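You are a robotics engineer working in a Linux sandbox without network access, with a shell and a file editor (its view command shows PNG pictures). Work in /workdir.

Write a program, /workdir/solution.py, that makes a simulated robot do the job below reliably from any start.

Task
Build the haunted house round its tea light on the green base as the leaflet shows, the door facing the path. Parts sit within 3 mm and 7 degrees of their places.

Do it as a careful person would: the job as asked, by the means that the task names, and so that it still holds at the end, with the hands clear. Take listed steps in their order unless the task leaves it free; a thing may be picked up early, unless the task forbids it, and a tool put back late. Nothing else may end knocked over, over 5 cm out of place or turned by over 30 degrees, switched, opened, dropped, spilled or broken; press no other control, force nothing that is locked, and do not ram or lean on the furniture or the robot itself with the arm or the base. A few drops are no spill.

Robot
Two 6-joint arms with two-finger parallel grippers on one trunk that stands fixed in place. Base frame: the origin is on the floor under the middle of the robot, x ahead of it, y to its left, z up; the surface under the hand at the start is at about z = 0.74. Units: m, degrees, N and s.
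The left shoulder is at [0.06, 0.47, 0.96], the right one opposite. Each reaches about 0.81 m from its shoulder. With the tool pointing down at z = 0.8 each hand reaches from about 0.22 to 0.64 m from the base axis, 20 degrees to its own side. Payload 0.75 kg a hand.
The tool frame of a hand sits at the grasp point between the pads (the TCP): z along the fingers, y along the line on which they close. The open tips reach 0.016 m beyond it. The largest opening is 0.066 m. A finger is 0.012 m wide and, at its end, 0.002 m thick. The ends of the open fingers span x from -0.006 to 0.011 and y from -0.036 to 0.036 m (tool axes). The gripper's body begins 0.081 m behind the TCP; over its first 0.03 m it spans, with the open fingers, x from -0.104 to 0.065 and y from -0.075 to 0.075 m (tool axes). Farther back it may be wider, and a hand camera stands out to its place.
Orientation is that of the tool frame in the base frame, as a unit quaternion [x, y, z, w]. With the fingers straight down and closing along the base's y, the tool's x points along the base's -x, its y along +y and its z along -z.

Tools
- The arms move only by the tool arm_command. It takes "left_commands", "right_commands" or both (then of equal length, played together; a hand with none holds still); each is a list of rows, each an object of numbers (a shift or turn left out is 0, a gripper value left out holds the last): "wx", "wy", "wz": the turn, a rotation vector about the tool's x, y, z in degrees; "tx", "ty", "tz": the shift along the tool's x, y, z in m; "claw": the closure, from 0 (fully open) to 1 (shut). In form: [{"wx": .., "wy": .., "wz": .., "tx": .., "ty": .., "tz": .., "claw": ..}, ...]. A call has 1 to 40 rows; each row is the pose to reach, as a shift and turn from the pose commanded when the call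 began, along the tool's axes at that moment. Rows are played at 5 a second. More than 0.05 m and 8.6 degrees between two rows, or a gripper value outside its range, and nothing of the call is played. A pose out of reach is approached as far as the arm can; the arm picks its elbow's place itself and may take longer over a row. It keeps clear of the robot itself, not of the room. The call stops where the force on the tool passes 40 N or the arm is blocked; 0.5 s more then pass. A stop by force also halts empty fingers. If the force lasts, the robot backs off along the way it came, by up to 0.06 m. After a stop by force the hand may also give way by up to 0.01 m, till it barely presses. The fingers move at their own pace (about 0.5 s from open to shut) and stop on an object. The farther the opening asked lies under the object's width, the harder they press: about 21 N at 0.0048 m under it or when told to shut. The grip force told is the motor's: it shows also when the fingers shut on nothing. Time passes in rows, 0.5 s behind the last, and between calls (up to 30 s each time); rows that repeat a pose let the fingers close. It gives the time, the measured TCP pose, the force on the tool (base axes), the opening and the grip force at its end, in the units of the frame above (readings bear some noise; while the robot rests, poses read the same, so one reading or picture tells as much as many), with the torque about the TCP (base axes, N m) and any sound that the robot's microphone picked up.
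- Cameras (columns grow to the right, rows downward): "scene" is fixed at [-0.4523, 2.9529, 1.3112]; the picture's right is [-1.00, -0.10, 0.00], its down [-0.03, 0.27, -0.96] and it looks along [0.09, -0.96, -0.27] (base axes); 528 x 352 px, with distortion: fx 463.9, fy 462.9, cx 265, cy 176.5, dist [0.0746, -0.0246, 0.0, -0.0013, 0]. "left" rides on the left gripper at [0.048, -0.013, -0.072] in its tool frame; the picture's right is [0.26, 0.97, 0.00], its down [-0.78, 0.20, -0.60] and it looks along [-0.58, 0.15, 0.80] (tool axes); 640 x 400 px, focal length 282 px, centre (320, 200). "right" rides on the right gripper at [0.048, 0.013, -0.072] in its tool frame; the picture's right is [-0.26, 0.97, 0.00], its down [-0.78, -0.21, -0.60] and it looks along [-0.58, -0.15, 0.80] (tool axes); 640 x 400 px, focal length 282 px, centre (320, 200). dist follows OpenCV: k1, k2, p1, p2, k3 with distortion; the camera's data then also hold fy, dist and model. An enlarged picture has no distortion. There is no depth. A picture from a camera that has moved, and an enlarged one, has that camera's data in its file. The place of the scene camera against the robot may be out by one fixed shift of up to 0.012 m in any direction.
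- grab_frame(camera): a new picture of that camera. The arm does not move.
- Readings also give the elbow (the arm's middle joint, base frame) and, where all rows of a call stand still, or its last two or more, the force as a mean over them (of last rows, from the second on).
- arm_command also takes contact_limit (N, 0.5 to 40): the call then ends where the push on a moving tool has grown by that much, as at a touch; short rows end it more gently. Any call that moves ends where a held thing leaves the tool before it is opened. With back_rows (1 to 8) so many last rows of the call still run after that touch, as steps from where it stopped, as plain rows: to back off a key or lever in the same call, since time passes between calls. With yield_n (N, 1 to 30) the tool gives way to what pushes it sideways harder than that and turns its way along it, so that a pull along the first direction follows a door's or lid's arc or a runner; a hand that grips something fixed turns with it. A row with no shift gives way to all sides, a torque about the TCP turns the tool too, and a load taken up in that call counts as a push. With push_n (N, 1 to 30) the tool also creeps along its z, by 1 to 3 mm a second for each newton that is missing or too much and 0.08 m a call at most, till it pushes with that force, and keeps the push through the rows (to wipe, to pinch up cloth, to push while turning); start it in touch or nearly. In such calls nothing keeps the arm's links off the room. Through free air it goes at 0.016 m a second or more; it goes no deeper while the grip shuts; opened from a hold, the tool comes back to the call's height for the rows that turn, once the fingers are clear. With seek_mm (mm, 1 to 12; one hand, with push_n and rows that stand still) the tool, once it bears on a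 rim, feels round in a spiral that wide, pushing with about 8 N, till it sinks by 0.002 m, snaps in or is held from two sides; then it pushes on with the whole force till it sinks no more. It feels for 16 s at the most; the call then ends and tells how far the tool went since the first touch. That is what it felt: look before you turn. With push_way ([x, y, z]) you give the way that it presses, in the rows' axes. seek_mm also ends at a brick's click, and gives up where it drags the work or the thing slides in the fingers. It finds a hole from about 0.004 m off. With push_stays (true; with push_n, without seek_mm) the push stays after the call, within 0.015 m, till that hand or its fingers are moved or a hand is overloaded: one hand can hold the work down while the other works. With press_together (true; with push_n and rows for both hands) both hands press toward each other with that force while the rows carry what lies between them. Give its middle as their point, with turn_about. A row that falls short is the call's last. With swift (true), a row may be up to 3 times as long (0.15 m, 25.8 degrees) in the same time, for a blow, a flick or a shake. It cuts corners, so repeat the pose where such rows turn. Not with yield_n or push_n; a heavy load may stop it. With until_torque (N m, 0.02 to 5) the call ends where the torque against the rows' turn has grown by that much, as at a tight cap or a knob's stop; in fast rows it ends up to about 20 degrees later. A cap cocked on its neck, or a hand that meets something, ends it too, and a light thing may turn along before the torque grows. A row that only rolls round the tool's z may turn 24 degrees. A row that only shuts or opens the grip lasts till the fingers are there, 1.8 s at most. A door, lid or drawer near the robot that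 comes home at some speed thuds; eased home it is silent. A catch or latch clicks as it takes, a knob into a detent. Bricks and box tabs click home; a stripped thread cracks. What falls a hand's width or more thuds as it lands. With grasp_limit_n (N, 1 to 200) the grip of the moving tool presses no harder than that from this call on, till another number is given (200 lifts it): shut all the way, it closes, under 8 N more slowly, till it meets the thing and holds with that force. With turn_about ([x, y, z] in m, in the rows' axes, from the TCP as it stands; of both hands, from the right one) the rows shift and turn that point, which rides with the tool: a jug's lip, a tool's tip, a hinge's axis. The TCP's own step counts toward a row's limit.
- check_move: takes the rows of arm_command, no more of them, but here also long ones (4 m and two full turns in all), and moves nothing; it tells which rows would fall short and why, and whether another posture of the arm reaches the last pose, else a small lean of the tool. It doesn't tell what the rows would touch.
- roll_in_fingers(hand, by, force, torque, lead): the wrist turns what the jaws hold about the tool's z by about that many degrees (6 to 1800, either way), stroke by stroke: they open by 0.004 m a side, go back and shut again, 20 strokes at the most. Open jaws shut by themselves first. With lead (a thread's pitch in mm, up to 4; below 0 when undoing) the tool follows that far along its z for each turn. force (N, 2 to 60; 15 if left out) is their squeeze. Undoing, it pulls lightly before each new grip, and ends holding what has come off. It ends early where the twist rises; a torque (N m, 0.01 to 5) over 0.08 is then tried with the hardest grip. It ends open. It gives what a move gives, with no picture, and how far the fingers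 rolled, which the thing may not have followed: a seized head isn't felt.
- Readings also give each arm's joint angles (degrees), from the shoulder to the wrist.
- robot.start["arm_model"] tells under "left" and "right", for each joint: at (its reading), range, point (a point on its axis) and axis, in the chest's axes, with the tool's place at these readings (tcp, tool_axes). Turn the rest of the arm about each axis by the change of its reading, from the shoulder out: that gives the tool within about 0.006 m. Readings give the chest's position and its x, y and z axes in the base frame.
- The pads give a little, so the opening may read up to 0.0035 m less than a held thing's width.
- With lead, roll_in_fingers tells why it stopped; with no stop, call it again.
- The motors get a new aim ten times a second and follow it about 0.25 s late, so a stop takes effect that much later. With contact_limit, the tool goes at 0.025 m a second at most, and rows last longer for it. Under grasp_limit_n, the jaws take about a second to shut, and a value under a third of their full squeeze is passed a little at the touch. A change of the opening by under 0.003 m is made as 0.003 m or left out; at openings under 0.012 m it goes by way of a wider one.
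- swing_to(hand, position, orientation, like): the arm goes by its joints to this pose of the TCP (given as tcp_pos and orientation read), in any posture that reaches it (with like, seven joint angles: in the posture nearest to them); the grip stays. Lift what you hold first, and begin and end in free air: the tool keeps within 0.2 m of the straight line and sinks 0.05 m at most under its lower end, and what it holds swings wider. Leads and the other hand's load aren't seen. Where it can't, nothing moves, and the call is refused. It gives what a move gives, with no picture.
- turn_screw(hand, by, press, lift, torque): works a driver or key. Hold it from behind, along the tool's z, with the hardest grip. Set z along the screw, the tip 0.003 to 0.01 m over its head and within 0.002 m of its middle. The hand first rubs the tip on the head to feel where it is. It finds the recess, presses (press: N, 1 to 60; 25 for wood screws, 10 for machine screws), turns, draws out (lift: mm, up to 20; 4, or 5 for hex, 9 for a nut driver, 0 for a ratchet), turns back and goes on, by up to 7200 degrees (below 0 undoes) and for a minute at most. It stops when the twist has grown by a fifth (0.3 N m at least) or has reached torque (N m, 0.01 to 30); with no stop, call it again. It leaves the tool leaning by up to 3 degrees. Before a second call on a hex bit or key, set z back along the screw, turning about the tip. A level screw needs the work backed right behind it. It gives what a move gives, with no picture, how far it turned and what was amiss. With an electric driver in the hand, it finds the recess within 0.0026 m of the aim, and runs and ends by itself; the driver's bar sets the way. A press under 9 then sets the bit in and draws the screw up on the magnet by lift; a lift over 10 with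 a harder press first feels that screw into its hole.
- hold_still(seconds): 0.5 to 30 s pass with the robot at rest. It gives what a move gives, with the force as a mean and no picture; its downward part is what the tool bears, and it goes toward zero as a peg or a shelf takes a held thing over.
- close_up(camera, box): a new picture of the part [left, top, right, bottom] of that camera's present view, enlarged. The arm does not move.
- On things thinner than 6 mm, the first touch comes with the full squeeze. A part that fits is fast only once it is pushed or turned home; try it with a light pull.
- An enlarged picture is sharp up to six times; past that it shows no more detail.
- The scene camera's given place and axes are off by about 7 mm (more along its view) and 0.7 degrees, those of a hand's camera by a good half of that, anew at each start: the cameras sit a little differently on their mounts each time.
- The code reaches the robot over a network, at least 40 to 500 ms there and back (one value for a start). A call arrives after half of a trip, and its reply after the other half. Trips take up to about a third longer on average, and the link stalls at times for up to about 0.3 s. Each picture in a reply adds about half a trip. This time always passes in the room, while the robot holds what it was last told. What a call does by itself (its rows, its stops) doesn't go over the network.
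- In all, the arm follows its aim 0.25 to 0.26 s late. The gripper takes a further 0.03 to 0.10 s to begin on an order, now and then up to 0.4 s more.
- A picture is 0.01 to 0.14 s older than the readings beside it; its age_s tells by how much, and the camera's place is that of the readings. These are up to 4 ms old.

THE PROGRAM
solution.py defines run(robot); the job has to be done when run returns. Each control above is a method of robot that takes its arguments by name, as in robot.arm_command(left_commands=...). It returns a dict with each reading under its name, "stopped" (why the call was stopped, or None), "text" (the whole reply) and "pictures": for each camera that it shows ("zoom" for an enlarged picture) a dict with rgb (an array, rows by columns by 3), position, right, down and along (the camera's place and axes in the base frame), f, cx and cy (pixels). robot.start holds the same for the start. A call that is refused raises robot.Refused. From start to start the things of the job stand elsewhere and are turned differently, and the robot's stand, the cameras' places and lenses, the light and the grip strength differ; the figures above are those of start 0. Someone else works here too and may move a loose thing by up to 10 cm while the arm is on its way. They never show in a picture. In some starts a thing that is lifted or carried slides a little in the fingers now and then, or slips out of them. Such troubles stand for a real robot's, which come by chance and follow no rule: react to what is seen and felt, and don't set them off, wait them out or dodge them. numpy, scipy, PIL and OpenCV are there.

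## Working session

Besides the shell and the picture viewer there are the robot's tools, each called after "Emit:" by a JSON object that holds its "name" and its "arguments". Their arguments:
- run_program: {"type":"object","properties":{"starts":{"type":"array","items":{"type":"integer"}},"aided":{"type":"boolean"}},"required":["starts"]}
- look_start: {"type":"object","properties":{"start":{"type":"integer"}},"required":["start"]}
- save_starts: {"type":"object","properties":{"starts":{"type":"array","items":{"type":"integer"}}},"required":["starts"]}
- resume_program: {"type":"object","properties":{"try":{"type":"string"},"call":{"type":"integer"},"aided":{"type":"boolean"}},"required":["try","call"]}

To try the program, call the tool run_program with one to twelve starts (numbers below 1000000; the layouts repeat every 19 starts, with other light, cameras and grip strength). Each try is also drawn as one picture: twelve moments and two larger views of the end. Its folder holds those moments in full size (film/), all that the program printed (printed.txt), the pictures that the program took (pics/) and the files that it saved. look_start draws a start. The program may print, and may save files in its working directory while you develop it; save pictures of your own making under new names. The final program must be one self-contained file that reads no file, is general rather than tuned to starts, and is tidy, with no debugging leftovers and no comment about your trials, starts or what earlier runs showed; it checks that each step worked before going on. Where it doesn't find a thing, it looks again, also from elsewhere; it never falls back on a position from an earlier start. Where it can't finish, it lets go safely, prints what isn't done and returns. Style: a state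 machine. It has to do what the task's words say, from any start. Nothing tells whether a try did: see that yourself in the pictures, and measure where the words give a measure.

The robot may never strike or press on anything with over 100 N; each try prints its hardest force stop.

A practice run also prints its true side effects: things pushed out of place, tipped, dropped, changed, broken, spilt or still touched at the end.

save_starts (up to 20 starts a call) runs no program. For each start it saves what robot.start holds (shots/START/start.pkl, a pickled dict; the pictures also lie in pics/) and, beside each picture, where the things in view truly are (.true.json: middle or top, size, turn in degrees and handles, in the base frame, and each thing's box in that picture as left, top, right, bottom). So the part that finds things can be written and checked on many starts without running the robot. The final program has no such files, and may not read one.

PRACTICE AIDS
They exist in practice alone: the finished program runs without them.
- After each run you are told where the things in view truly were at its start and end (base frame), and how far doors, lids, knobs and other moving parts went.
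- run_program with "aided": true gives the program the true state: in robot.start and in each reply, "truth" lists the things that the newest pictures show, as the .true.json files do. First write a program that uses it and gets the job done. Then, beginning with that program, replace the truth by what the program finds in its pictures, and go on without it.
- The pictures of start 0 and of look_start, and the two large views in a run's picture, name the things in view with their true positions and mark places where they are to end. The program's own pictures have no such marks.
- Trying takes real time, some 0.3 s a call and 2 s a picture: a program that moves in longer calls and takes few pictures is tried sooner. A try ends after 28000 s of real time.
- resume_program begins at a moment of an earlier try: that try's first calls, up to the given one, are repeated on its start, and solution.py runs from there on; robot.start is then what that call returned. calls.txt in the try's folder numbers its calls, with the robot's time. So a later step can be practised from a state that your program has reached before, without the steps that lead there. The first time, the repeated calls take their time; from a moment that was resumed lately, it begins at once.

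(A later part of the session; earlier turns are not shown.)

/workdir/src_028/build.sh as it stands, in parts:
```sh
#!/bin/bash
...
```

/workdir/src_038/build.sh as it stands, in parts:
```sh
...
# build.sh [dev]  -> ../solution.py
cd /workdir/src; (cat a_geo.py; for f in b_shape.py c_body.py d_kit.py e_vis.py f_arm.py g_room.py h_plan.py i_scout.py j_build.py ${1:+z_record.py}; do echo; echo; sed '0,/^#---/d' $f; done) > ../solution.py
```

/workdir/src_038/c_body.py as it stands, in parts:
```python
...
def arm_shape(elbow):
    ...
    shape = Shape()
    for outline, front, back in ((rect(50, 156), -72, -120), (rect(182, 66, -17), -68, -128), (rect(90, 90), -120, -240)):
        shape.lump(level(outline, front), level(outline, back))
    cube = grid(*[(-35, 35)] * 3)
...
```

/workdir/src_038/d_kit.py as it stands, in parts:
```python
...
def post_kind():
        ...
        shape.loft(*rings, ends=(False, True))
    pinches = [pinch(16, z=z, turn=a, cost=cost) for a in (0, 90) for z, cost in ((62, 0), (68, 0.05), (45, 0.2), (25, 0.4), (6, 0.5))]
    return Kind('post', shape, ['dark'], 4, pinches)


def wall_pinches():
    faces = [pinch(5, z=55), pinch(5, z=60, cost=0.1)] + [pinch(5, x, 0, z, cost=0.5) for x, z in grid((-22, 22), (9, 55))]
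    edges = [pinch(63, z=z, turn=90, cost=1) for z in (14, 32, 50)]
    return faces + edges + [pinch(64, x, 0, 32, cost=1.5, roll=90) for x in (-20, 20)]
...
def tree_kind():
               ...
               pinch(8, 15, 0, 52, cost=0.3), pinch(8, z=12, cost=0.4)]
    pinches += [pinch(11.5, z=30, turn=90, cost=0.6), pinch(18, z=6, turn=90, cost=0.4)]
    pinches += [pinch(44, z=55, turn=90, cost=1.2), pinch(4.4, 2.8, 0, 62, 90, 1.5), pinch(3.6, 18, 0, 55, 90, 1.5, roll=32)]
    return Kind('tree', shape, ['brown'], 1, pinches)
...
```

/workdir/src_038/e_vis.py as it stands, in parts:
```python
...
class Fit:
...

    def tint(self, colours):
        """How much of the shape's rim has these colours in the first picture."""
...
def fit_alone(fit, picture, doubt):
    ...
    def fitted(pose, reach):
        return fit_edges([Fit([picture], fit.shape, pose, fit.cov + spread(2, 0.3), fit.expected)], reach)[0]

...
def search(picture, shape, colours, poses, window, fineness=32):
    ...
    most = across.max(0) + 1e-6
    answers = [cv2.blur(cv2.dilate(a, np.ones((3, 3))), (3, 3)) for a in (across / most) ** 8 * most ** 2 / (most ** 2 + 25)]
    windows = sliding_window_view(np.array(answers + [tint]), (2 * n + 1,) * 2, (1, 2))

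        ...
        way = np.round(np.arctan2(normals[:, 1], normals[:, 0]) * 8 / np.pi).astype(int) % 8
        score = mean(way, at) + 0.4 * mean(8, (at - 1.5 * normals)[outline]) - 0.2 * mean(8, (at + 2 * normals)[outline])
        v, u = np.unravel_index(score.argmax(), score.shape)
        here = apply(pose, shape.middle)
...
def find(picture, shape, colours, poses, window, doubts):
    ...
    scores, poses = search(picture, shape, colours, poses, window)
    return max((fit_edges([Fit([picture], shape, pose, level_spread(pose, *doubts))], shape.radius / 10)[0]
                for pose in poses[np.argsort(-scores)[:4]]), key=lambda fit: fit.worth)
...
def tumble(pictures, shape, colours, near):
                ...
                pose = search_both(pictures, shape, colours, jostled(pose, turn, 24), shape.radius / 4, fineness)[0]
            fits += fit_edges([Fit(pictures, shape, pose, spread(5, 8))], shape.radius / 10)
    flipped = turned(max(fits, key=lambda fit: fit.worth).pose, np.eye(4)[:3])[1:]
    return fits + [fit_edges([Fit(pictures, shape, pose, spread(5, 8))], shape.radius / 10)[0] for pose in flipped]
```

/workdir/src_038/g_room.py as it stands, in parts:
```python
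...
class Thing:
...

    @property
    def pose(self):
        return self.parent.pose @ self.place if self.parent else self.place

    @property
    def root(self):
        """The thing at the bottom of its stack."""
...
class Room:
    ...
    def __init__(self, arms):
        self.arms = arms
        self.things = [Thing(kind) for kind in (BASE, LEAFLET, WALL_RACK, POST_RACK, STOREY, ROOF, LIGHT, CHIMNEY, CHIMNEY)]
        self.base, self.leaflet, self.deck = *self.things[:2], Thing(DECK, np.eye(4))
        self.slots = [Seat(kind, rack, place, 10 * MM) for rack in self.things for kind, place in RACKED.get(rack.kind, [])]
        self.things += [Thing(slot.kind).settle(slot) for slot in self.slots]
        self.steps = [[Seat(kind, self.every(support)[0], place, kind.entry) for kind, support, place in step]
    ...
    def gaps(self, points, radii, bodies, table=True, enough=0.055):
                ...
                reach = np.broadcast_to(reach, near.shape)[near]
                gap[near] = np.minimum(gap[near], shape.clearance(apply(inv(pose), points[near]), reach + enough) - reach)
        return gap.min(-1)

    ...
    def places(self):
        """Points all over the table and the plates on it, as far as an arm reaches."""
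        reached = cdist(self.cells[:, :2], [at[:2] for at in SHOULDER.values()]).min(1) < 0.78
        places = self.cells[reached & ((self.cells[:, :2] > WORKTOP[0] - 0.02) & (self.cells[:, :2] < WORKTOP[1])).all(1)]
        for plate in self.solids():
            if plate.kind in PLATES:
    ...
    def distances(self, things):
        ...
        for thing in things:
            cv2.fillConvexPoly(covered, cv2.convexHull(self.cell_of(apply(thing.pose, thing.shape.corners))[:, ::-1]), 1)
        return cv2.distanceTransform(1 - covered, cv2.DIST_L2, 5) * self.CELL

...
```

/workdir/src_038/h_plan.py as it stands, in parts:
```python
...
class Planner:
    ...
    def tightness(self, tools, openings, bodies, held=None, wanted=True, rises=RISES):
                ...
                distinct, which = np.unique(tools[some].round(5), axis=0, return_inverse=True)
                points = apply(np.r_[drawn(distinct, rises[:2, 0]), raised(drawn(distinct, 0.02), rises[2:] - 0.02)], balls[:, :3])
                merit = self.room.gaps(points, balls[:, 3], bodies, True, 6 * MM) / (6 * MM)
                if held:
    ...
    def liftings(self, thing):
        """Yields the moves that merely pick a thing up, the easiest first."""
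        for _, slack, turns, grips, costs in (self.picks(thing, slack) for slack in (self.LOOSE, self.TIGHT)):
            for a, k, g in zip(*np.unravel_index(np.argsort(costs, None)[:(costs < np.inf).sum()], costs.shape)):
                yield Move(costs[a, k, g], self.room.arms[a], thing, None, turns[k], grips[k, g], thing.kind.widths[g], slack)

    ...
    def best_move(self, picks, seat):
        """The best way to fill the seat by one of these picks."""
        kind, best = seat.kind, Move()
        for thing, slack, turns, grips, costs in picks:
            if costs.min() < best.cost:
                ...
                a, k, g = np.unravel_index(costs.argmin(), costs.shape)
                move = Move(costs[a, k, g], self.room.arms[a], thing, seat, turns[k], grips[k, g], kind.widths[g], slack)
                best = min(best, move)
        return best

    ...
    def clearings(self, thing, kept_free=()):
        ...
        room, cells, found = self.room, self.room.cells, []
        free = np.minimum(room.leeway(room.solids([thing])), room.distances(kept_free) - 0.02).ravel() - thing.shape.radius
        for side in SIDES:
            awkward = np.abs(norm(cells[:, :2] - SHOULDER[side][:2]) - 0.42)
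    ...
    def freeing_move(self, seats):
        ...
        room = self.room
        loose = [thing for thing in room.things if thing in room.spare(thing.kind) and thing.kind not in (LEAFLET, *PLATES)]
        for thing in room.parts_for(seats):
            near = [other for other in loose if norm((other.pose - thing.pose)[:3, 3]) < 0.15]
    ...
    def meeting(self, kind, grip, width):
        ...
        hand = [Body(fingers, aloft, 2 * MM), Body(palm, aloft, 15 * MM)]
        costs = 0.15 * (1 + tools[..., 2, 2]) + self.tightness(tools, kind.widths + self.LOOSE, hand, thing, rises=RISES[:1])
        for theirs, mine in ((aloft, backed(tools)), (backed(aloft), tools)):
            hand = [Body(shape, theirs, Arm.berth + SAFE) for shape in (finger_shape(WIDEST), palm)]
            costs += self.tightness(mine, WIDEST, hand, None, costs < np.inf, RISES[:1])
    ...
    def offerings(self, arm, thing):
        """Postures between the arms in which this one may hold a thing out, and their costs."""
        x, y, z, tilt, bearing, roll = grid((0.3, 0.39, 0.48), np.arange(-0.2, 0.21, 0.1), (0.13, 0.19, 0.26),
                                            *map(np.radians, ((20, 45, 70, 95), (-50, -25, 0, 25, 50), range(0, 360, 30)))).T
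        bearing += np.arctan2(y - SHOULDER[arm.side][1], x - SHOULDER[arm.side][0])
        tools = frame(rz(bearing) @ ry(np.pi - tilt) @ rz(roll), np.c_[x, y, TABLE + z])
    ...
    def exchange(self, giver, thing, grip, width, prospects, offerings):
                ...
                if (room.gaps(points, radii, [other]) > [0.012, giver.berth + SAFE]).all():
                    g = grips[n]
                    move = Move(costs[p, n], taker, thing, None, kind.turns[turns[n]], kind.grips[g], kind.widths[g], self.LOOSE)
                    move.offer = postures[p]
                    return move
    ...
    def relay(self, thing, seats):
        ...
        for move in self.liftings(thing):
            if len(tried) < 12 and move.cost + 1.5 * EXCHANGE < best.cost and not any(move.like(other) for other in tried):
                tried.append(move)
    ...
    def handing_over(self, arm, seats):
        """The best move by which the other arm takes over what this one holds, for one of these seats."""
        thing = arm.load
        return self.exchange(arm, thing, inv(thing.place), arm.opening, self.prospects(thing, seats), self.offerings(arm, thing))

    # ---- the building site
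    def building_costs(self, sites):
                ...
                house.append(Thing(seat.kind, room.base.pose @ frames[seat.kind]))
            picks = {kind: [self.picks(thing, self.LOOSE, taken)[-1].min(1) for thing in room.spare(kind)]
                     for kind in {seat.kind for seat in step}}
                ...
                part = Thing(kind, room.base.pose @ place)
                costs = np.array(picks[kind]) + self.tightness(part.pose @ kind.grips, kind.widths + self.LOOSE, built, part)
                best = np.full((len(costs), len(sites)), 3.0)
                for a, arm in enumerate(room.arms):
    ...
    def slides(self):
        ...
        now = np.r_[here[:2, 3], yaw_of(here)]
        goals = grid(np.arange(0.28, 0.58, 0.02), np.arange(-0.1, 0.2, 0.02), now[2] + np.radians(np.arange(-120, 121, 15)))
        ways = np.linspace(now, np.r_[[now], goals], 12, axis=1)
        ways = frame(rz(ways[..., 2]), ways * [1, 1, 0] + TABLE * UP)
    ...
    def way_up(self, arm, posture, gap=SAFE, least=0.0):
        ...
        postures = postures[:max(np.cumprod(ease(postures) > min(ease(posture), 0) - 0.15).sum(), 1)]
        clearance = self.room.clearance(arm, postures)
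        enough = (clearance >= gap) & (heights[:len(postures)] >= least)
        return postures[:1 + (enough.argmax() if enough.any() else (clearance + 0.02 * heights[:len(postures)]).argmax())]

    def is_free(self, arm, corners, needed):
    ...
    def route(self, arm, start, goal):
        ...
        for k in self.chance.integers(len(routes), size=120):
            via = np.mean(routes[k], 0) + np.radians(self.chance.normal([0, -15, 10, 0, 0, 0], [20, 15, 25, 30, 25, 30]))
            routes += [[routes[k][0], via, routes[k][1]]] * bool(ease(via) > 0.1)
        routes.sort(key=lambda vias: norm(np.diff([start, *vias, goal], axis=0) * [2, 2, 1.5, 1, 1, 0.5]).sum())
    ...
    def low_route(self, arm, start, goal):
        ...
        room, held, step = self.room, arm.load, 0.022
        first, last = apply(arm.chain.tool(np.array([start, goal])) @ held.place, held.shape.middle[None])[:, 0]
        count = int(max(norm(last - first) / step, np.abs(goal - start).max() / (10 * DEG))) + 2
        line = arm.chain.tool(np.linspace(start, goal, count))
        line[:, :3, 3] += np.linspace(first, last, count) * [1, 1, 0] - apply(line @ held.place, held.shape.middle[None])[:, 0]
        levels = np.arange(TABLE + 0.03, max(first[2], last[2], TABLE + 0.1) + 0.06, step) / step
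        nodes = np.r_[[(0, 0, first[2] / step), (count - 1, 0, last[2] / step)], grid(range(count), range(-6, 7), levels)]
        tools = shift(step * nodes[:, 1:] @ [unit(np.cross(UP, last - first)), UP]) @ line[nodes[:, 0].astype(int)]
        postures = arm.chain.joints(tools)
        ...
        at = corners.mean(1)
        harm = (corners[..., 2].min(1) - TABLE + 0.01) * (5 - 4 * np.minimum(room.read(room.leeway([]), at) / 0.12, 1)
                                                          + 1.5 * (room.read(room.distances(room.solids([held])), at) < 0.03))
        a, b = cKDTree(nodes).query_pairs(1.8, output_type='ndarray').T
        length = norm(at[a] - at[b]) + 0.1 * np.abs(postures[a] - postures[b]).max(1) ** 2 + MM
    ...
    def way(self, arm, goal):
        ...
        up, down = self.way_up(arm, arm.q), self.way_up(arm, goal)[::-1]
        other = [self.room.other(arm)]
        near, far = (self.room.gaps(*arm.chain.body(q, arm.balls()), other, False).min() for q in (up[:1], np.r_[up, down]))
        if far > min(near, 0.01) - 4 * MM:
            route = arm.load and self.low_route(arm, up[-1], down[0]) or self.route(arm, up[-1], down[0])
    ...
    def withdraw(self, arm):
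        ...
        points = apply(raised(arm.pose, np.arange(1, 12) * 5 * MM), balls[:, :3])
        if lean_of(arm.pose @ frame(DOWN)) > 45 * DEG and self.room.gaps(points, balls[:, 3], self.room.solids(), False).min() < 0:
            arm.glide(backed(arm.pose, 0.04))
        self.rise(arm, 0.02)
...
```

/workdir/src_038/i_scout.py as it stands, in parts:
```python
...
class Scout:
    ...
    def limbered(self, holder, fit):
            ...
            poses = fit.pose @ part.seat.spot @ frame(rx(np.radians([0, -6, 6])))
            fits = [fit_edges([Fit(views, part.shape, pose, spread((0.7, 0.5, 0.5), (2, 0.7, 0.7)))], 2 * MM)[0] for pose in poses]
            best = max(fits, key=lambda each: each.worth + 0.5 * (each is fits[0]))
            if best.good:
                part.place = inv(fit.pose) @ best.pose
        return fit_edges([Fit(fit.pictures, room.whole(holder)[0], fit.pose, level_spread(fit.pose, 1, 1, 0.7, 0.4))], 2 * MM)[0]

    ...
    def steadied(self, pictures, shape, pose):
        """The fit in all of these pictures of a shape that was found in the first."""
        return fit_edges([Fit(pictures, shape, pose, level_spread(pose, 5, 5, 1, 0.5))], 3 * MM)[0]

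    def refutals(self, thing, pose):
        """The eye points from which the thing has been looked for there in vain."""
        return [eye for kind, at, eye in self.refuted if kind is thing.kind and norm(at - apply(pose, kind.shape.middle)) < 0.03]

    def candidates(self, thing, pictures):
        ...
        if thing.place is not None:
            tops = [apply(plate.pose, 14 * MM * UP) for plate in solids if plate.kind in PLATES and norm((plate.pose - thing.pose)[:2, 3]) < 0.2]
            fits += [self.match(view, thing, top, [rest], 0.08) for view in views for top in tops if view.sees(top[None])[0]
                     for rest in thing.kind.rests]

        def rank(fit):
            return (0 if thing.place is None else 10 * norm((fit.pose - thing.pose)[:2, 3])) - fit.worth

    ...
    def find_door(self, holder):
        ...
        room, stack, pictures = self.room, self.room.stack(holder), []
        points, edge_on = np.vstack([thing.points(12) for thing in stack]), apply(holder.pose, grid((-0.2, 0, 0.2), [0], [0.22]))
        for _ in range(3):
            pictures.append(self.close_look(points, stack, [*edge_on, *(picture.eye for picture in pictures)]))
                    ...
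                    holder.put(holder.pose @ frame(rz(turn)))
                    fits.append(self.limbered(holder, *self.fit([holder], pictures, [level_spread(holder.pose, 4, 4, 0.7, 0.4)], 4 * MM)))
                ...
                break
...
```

```bash
cd /workdir/src; python - <<'E'
exec(open('/tmp/ed.py').read())
f='c_body.py'
sub(f,"""    for outline, front, back in ((rect(50, 156), -72, -120), (rect(182, 66, -17), -68, -128), (rect(90, 90), -120, -240)):
""","""    blocks = (rect(50, 156), -72, -120), (rect(182, 66, -17), -68, -128), (rect(90, 90), -120, -240)
    for outline, front, back in blocks:
""")
f='d_kit.py'
sub(f,"""    pinches = [pinch(16, z=z, turn=a, cost=cost) for a in (0, 90) for z, cost in ((62, 0), (68, 0.05), (45, 0.2), (25, 0.4), (6, 0.5))]
""","""    pinches = [pinch(16, z=z, turn=a, cost=cost) for a in (0, 90)
               for z, cost in ((62, 0), (68, 0.05), (45, 0.2), (25, 0.4), (6, 0.5))]
""")
sub(f,"""pinch(5, z=60, cost=0.1)] + [pinch(5, x""","""pinch(5, z=60, cost=0.1)]
    faces += [pinch(5, x""")
sub(f,"""    pinches += [pinch(11.5, z=30, turn=90, cost=0.6), pinch(18, z=6, turn=90, cost=0.4)]
    pinches += [pinch(44, z=55, turn=90, cost=1.2), pinch(4.4""","""    pinches += [pinch(width, z=z, turn=90, cost=cost) for width, z, cost in ((11.5, 30, 0.6), (18, 6, 0.4), (44, 55, 1.2))]
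    pinches += [pinch(4.4""")
sub(f,"for width, z, cost in ((11.5, 30, 0.6), (18, 6, 0.4), (44, 55, 1.2))]","for w, z, cost in ((11.5, 30, 0.6), (18, 6, 0.4), (44, 55, 1.2))]")
sub(f,"[pinch(width, z=z, turn=90, cost=cost) for w,","[pinch(w, z=z, turn=90, cost=cost) for w,")
f='e_vis.py'
sub(f,"""    answers = [cv2.blur(cv2.dilate(a, np.ones((3, 3))), (3, 3)) for a in (across / most) ** 8 * most ** 2 / (most ** 2 + 25)]
""","""    strengths = (across / most) ** 8 * most ** 2 / (most ** 2 + 25)
    answers = [cv2.blur(cv2.dilate(strength, np.ones((3, 3))), (3, 3)) for strength in strengths]
""")
sub(f,"""        score = mean(way, at) + 0.4 * mean(8, (at - 1.5 * normals)[outline]) - 0.2 * mean(8, (at + 2 * normals)[outline])
""","""        inside, outside = (at - 1.5 * normals)[outline], (at + 2 * normals)[outline]
        score = mean(way, at) + 0.4 * mean(8, inside) - 0.2 * mean(8, outside)
""")
sub(f,'''    def tint(self, colours):''','''    def refined(self, doubt):
        return fit_edges([self], doubt)[0]

    def tint(self, colours):''')
sub(f,"return fit_edges([Fit([picture], fit.shape, pose, fit.cov + spread(2, 0.3), fit.expected)], reach)[0]","return Fit([picture], fit.shape, pose, fit.cov + spread(2, 0.3), fit.expected).refined(reach)")
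sub(f,"return max((fit_edges([Fit([picture], shape, pose, level_spread(pose, *doubts))], shape.radius / 10)[0]","return max((Fit([picture], shape, pose, level_spread(pose, *doubts)).refined(shape.radius / 10)")
sub(f,"fits += fit_edges([Fit(pictures, shape, pose, spread(5, 8))], shape.radius / 10)\n","fits.append(Fit(pictures, shape, pose, spread(5, 8)).refined(shape.radius / 10))\n")
sub(f,"[fit_edges([Fit(pictures, shape, pose, spread(5, 8))], shape.radius / 10)[0] for","[Fit(pictures, shape, pose, spread(5, 8)).refined(shape.radius / 10) for")
f='g_room.py'
sub(f,"""        self.things = [Thing(kind) for kind in (BASE, LEAFLET, WALL_RACK, POST_RACK, STOREY, ROOF, LIGHT, CHIMNEY, CHIMNEY)]
""","""        kinds = BASE, LEAFLET, WALL_RACK, POST_RACK, STOREY, ROOF, LIGHT, CHIMNEY, CHIMNEY
        self.things = [Thing(kind) for kind in kinds]
""")
sub(f,"10 * MM) for rack in self.things for kind, place in RACKED","10 * MM)\n                      for rack in self.things for kind, place in RACKED")
sub(f,"""                gap[near] = np.minimum(gap[near], shape.clearance(apply(inv(pose), points[near]), reach + enough) - reach)
""","""                outside = shape.clearance(apply(inv(pose), points[near]), reach + enough)
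                gap[near] = np.minimum(gap[near], outside - reach)
""")
sub(f,"""        reached = cdist(self.cells[:, :2], [at[:2] for at in SHOULDER.values()]).min(1) < 0.78
        places = self.cells[reached & ((self.cells[:, :2] > WORKTOP[0] - 0.02) & (self.cells[:, :2] < WORKTOP[1])).all(1)]
""","""        xy = self.cells[:, :2]
        reached = cdist(xy, [at[:2] for at in SHOULDER.values()]).min(1) < 0.78
        places = self.cells[reached & ((xy > WORKTOP[0] - 0.02) & (xy < WORKTOP[1])).all(1)]
""")
sub(f,"""            cv2.fillConvexPoly(covered, cv2.convexHull(self.cell_of(apply(thing.pose, thing.shape.corners))[:, ::-1]), 1)
""","""            cv2.fillConvexPoly(covered, cv2.convexHull(self.cell_of(thing.corners)[:, ::-1]), 1)
""")
sub(f,'''    @property
    def root(self):''','''    @property
    def corners(self):
        return apply(self.pose, self.shape.corners)

    @property
    def root(self):''')
f='h_plan.py'
sub(f,"""                points = apply(np.r_[drawn(distinct, rises[:2, 0]), raised(drawn(distinct, 0.02), rises[2:] - 0.02)], balls[:, :3])
""","""                way = np.r_[drawn(distinct, rises[:2, 0]), raised(drawn(distinct, 0.02), rises[2:] - 0.02)]
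                points = apply(way, balls[:, :3])
""")
sub(f,"""        for _, slack, turns, grips, costs in (self.picks(thing, slack) for slack in (self.LOOSE, self.TIGHT)):
""","""        arms, widths = self.room.arms, thing.kind.widths
        for _, slack, turns, grips, costs in (self.picks(thing, slack) for slack in (self.LOOSE, self.TIGHT)):
""")
sub(f,"yield Move(costs[a, k, g], self.room.arms[a], thing, None, turns[k], grips[k, g], thing.kind.widths[g], slack)","yield Move(costs[a, k, g], arms[a], thing, None, turns[k], grips[k, g], widths[g], slack)")
sub(f,"kind, best = seat.kind, Move()\n","arms, widths, best = self.room.arms, seat.kind.widths, Move()\n")
sub(f,"""                move = Move(costs[a, k, g], self.room.arms[a], thing, seat, turns[k], grips[k, g], kind.widths[g], slack)
                best = min(best, move)
""","""                best = min(best, Move(costs[a, k, g], arms[a], thing, seat, turns[k], grips[k, g], widths[g], slack))
""")
sub(f,"""        free = np.minimum(room.leeway(room.solids([thing])), room.distances(kept_free) - 0.02).ravel() - thing.shape.radius
""","""        leeway = np.minimum(room.leeway(room.solids([thing])), room.distances(kept_free) - 0.02)
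        free = leeway.ravel() - thing.shape.radius
""")
sub(f,"loose = [thing for thing in room.things if thing in room.spare(thing.kind) and thing.kind not in (LEAFLET, *PLATES)]","loose = [thing for thing in room.things\n                 if thing in room.spare(thing.kind) and thing.kind not in (LEAFLET, *PLATES)]")
sub(f,"""        costs = 0.15 * (1 + tools[..., 2, 2]) + self.tightness(tools, kind.widths + self.LOOSE, hand, thing, rises=RISES[:1])
""","""        costs = 0.15 * (1 + tools[..., 2, 2])
        costs += self.tightness(tools, kind.widths + self.LOOSE, hand, thing, rises=RISES[:1])
""")
sub(f,"""        x, y, z, tilt, bearing, roll = grid((0.3, 0.39, 0.48), np.arange(-0.2, 0.21, 0.1), (0.13, 0.19, 0.26),
                                            *map(np.radians, ((20, 45, 70, 95), (-50, -25, 0, 25, 50), range(0, 360, 30)))).T
""","""        places = (0.3, 0.39, 0.48), np.arange(-0.2, 0.21, 0.1), (0.13, 0.19, 0.26)
        angles = (20, 45, 70, 95), (-50, -25, 0, 25, 50), range(0, 360, 30)
        x, y, z, tilt, bearing, roll = grid(*places, *map(np.radians, angles)).T
""")
sub(f,"""                    g = grips[n]
                    move = Move(costs[p, n], taker, thing, None, kind.turns[turns[n]], kind.grips[g], kind.widths[g], self.LOOSE)
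""","""                    turn, g = kind.turns[turns[n]], grips[n]
                    move = Move(costs[p, n], taker, thing, None, turn, kind.grips[g], kind.widths[g], self.LOOSE)
""")
sub(f,"and not any(move.like(other) for other in tried):","and not any(map(move.like, tried)):")
sub(f,"""        thing = arm.load
        return self.exchange(arm, thing, inv(thing.place), arm.opening, self.prospects(thing, seats), self.offerings(arm, thing))
""","""        thing, prospects = arm.load, self.prospects(arm.load, seats)
        return self.exchange(arm, thing, inv(thing.place), arm.opening, prospects, self.offerings(arm, thing))
""")
sub(f,"""                costs = np.array(picks[kind]) + self.tightness(part.pose @ kind.grips, kind.widths + self.LOOSE, built, part)
""","""                costs = picks[kind] + self.tightness(part.pose @ kind.grips, kind.widths + self.LOOSE, built, part)
""")
sub(f,"""        goals = grid(np.arange(0.28, 0.58, 0.02), np.arange(-0.1, 0.2, 0.02), now[2] + np.radians(np.arange(-120, 121, 15)))
""","""        yaws = now[2] + np.radians(np.arange(-120, 121, 15))
        goals = grid(np.arange(0.28, 0.58, 0.02), np.arange(-0.1, 0.2, 0.02), yaws)
""")
sub(f,"""        clearance = self.room.clearance(arm, postures)
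        enough = (clearance >= gap) & (heights[:len(postures)] >= least)
        return postures[:1 + (enough.argmax() if enough.any() else (clearance + 0.02 * heights[:len(postures)]).argmax())]
""","""        clearance, heights = self.room.clearance(arm, postures), heights[:len(postures)]
        enough = (clearance >= gap) & (heights >= least)
        return postures[:1 + (enough if enough.any() else clearance + 0.02 * heights).argmax()]
""")
sub(f,"""            via = np.mean(routes[k], 0) + np.radians(self.chance.normal([0, -15, 10, 0, 0, 0], [20, 15, 25, 30, 25, 30]))
""","""            swerve = np.radians(self.chance.normal([0, -15, 10, 0, 0, 0], [20, 15, 25, 30, 25, 30]))
            via = np.mean(routes[k], 0) + swerve
""")
sub(f,"""        first, last = apply(arm.chain.tool(np.array([start, goal])) @ held.place, held.shape.middle[None])[:, 0]
""","""        middle = held.place @ shift(held.shape.middle)
        first, last = (arm.chain.tool(np.array([start, goal])) @ middle)[:, :3, 3]
""")
sub(f,"- apply(line @ held.place, held.shape.middle[None])[:, 0]","- (line @ middle)[:, :3, 3]")
sub(f,"""        nodes = np.r_[[(0, 0, first[2] / step), (count - 1, 0, last[2] / step)], grid(range(count), range(-6, 7), levels)]
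""","""        ends = [(0, 0, first[2] / step), (count - 1, 0, last[2] / step)]
        nodes = np.r_[ends, grid(range(count), range(-6, 7), levels)]
""")
between(f,"        harm = (corners","        a, b = cKDTree","""        leeway, apart = room.read(room.leeway([]), at), room.read(room.distances(room.solids([held])), at)
        harm = (corners[..., 2].min(1) - TABLE + 0.01) * (5 - 4 * np.minimum(leeway / 0.12, 1) + 1.5 * (apart < 0.03))
""")
sub(f,"""        other = [self.room.other(arm)]
        near, far = (self.room.gaps(*arm.chain.body(q, arm.balls()), other, False).min() for q in (up[:1], np.r_[up, down]))
""","""        near, far = (self.room.gaps(*arm.chain.body(q, arm.balls()), [self.room.other(arm)], False).min()
                     for q in (up[:1], np.r_[up, down]))
""")
sub(f,"""        if lean_of(arm.pose @ frame(DOWN)) > 45 * DEG and self.room.gaps(points, balls[:, 3], self.room.solids(), False).min() < 0:
""","""        level_hand = lean_of(arm.pose @ frame(DOWN)) > 45 * DEG
        if level_hand and self.room.gaps(points, balls[:, 3], self.room.solids(), False).min() < 0:
""")
f='i_scout.py'
sub(f,"""            fits = [fit_edges([Fit(views, part.shape, pose, spread((0.7, 0.5, 0.5), (2, 0.7, 0.7)))], 2 * MM)[0] for pose in poses]
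""","""            play = spread((0.7, 0.5, 0.5), (2, 0.7, 0.7))
            fits = [Fit(views, part.shape, pose, play).refined(2 * MM) for pose in poses]
""")
sub(f,"return fit_edges([Fit(fit.pictures, room.whole(holder)[0], fit.pose, level_spread(fit.pose, 1, 1, 0.7, 0.4))], 2 * MM)[0]","return Fit(fit.pictures, room.whole(holder)[0], fit.pose, level_spread(fit.pose, 1, 1, 0.7, 0.4)).refined(2 * MM)")
sub(f,"return fit_edges([Fit(pictures, shape, pose, level_spread(pose, 5, 5, 1, 0.5))], 3 * MM)[0]","return Fit(pictures, shape, pose, level_spread(pose, 5, 5, 1, 0.5)).refined(3 * MM)")
sub(f,"""        return [eye for kind, at, eye in self.refuted if kind is thing.kind and norm(at - apply(pose, kind.shape.middle)) < 0.03]
""","""        middle = apply(pose, thing.shape.middle)
        return [eye for kind, at, eye in self.refuted if kind is thing.kind and norm(at - middle) < 0.03]
""")
between(f,"            tops = [apply(plate.pose","\n        def rank","""            tops = [apply(plate.pose, 14 * MM * UP) for plate in solids
                    if plate.kind in PLATES and norm((plate.pose - thing.pose)[:2, 3]) < 0.2]
            fits += [self.match(view, thing, top, [rest], 0.08) for view in views
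                     for top in tops if view.sees(top[None])[0] for rest in thing.kind.rests]
""")
sub(f,"""        points, edge_on = np.vstack([thing.points(12) for thing in stack]), apply(holder.pose, grid((-0.2, 0, 0.2), [0], [0.22]))
""","""        points = np.vstack([thing.points(12) for thing in stack])
        edge_on = apply(holder.pose, grid((-0.2, 0, 0.2), [0], [0.22]))
""")
sub(f,"""                    fits.append(self.limbered(holder, *self.fit([holder], pictures, [level_spread(holder.pose, 4, 4, 0.7, 0.4)], 4 * MM)))
""","""                    fit, = self.fit([holder], pictures, [level_spread(holder.pose, 4, 4, 0.7, 0.4)], 4 * MM)
                    fits.append(self.limbered(holder, fit))
""")
sub(f,"""            for arm in arms:
                merit, posture = self.planner.lookout(arm, places[patch[np.argsort(-wanted[patch])[:30]]], (0.22, 0.3, 0.4), used=used)
""","""            points = places[patch[np.argsort(-wanted[patch])[:30]]]
            for arm in arms:
                merit, posture = self.planner.lookout(arm, points, (0.22, 0.3, 0.4), used=used)
""")
sub(f,"@ pad.T] + [level_spread(each.pose","@ pad.T]\n        covs += [level_spread(each.pose")
sub(f,"max(best, *fit_edges([Fit(fit.pictures, fit.shape, pose, cov)], 3 * MM), key","max(best, Fit(fit.pictures, fit.shape, pose, cov).refined(3 * MM), key")
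sub(f,"""            middle = shift(part.shape.middle)
            off = untwist(inv((below if below.good else part.parent).pose @ part.seat.spot @ middle) @ fit.pose @ middle)
""","""            seat, middle = (below if below.good else part.parent).pose @ part.seat.spot, shift(part.shape.middle)
            off = untwist(inv(seat @ middle) @ fit.pose @ middle)
""")
sub(f,"corners = apply(room.base.pose, BASE.shape.corners)","corners = room.base.corners")
sub('j_build.py',"apply(thing.pose, thing.shape.corners)[:, 2].max()","thing.corners[:, 2].max()")
E
awk 'length>120 {print FILENAME":"FNR":"$0}' [a-j]_*.py; cat ../tools/dry.py
```

```text
i_scout.py:61:        return Fit(fit.pictures, room.whole(holder)[0], fit.pose, level_spread(fit.pose, 1, 1, 0.7, 0.4)).refined(2 * MM)
"""the whole state machine on a true room with a perfect arm and no vision: tests ways"""
from sim import *
import j_build as J, f_arm
from j_build import *
def dry(n):
    room=room_of(n)
    class R: start=pickle.load(open(f'/workdir/shots/{n}/start.pkl','rb')); Refused=KeyError
    b=Builder(R); b.room=room; b.planner=Planner(room); b.scout=Scout(room,b.planner); b.calibration.views=[1]; st=dict(calls=0,noway=0,rot=0,mingap=1)
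    def travel(s,route,pace=.04,opening=None):
        st['calls']+=1; st['rot']+=np.abs(np.diff(np.r_[[s.q],route],axis=0)).max(1).sum(); s.q=np.array(route[-1])
        P,r=s.chain.body(s.q,s.balls()); st['mingap']=min(st['mingap'],room.gaps(P,r,[room.other(s)],False))
    def grip(s,o): s.width=o or b.move.width; s.opening=s.width
    def to(s,tip,goal,*a): s.q=s.chain.joints(shift(goal-apply(s.pose,tip))@s.pose); return 0
    Arm.travel,Arm.grip,Arm.home_in,Arm.lower,Arm.relax=travel,grip,to,to,lambda s:0
    Scout.look=lambda *a:None; Scout.refit=lambda *a:True; Scout.recheck=lambda *a:True; Scout.gauge=lambda s,parts,p:[(1,0,1)]*len(parts)
    def sight(s,*a):
        m=b.move
        P=np.r_[m.thing.points()]; st.setdefault('seen',[]).append(room.other(m.arm).view().among(room.solids([m.thing])+[m.arm]).sees(P).mean()); return 1,1
    Scout.sight=sight
    def insp(s): s.unsure=False; return s.choose if room.steps_left() else s.park
    Builder.inspect=insp
    way=Planner.way
    def w(s,a,g):
        o=way(s,a,g); st['noway']+=not o; return o
    b.planner.way=lambda a,g:w(b.planner,a,g)
    low=b.planner.low_route; st['low']=[]
    def lw(a,s,g):
        t=time.time(); r=low(a,s,g); z=apply(a.chain.tool(np.array([s]+(r or [g])))@a.load.place,a.load.shape.corners)[...,2].min(1)-TABLE
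        st['low'].append(f"{a.load.kind.name[:4]}:{'' if r else 'NO '}{z.mean()*1000:.0f}/{z.max()*1000:.0f}/{time.time()-t:.1f}s"); return r
    b.planner.low_route=lw
    if os.environ.get('V'):
        ap=b.approach
        def approach():
            m=b.move; print(f' {time.time()-t0:.0f}s',m.thing.kind.name,m.arm.side,'%.2f'%m.cost,'w%.0f'%(m.width*1000),'tilt %.0f>%.0f'%(tilt(m.pick),tilt(m.seat.pose@m.grip) if m.seat else 0),m.thing.pose[:3,3]*1000,'l%.0f'%(lean_of(m.thing.pose)/DEG),'->',m.seat.pose[:3,3]*1000,'l%.0f'%(lean_of(m.seat.pose)/DEG),flush=True); return ap()
        b.approach=approach
    b.survey=b.choose; t0=time.time(); b.run()
    print(n,'calls',st['calls'],'noway',st['noway'],'rot %.0f'%(st['rot']/DEG),'mingap %.0f'%(st['mingap']*1000),'seen',np.array(st.get('seen',[])).round(1),'%.0fs'%(time.time()-t0),' '.join(st['low']),'site',room.base.pose[:2,3]*1000,flush=True)
for n in map(int,sys.argv[1:]): dry(n)
```

```bash
cd /workdir/src; python - <<'E'
exec(open('/tmp/ed.py').read())
sub('i_scout.py',"""        return Fit(fit.pictures, room.whole(holder)[0], fit.pose, level_spread(fit.pose, 1, 1, 0.7, 0.4)).refined(2 * MM)
""","""        shape, _ = room.whole(holder)
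        return Fit(fit.pictures, shape, fit.pose, level_spread(fit.pose, 1, 1, 0.7, 0.4)).refined(2 * MM)
""")
sub('h_plan.py',"picks = {kind: [self.picks(thing, self.LOOSE, taken)[-1].min(1) for thing in room.spare(kind)]","picks = {kind: np.array([self.picks(thing, self.LOOSE, taken)[-1].min(1) for thing in room.spare(kind)])")
E
awk 'length>120 {print FILENAME":"FNR":"$0}' [a-j]_*.py
cd ../tools; export OMP_NUM_THREADS=1; ./resume.sh 36 177 607; mkdir -p /tmp/eq; cp ../solution.py /tmp/eq/solution.py
cat > eq.py <<'E'
from replay import *
S=module('/tmp/eq'); d=sys.argv[1]; R=Replay(d)
try: S.run(R)
except End as e: print('replay',e,R.i)
old=open(d+'/trace.txt').read().split('\n'); strip=lambda l:re.sub(r'cpu=\d+','',l)
diff=[(a,b) for a,b in zip(old,S._T) if strip(a)!=strip(b)]; print(len(old),len(S._T),len(diff)); [print(a[:150],'\n',b[:150]) for a,b in diff[:4]]
E
(timeout 500 python eq.py ../runs/038_start177 > /tmp/eq.log 2>&1 &) ; timeout 400 python dry.py 3 2>&1 | tail -3 | cut -c1-400; sleep 45; cat /tmp/eq.log
```

```text
The house is built.
3 calls 133 noway 1 rot 4380 mingap 37 seen [0.8 0.9 0.9 0.9 0.8 0.9 0.9 0.9 0.8 0.9 0.9 0.7 0.8 0.6 0.5 0.7] 52s tea :37/48/0.4s post:39/46/0.2s post:38/44/0.2s post:39/46/0.2s post:44/65/0.2s wind:50/110/0.6s wind:47/110/0.3s wind:64/110/0.3s door:54/110/0.4s uppe:74/112/0.6s roof:78/166/0.8s chim:86/190/0.6s chim:75/190/0.5s bat:87/210/0.6s grav:50/104/0.3s tree:56/104/0.6s site [340.  80.]
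Setback: the gravestone did not go in
Setback: the gravestone did not go in
Setback: the post holder has moved
The house is built.
173 172 0
```

```bash
cd /workdir/src; ./build.sh; cp -r ../src ../src_039; cd ..; python -c "
import ast,solution; print('ok', len(open('solution.py').read().split('\n')))"; grep -nE "open\(|pickle|_REC|truth|import " solution.py
```

```text
ok 2724
7:import collections
8:import contextlib
9:import copy
10:import functools
11:import itertools
13:import cv2
14:import numpy as np
15:from numpy.lib.stride_tricks import sliding_window_view
16:from scipy.linalg import block_diag
17:from scipy.sparse import csr_matrix
18:from scipy.sparse.csgraph import dijkstra
19:from scipy.spatial import ConvexHull, Delaunay, cKDTree
20:from scipy.spatial.distance import cdist
21:from scipy.spatial.transform import Rotation
```

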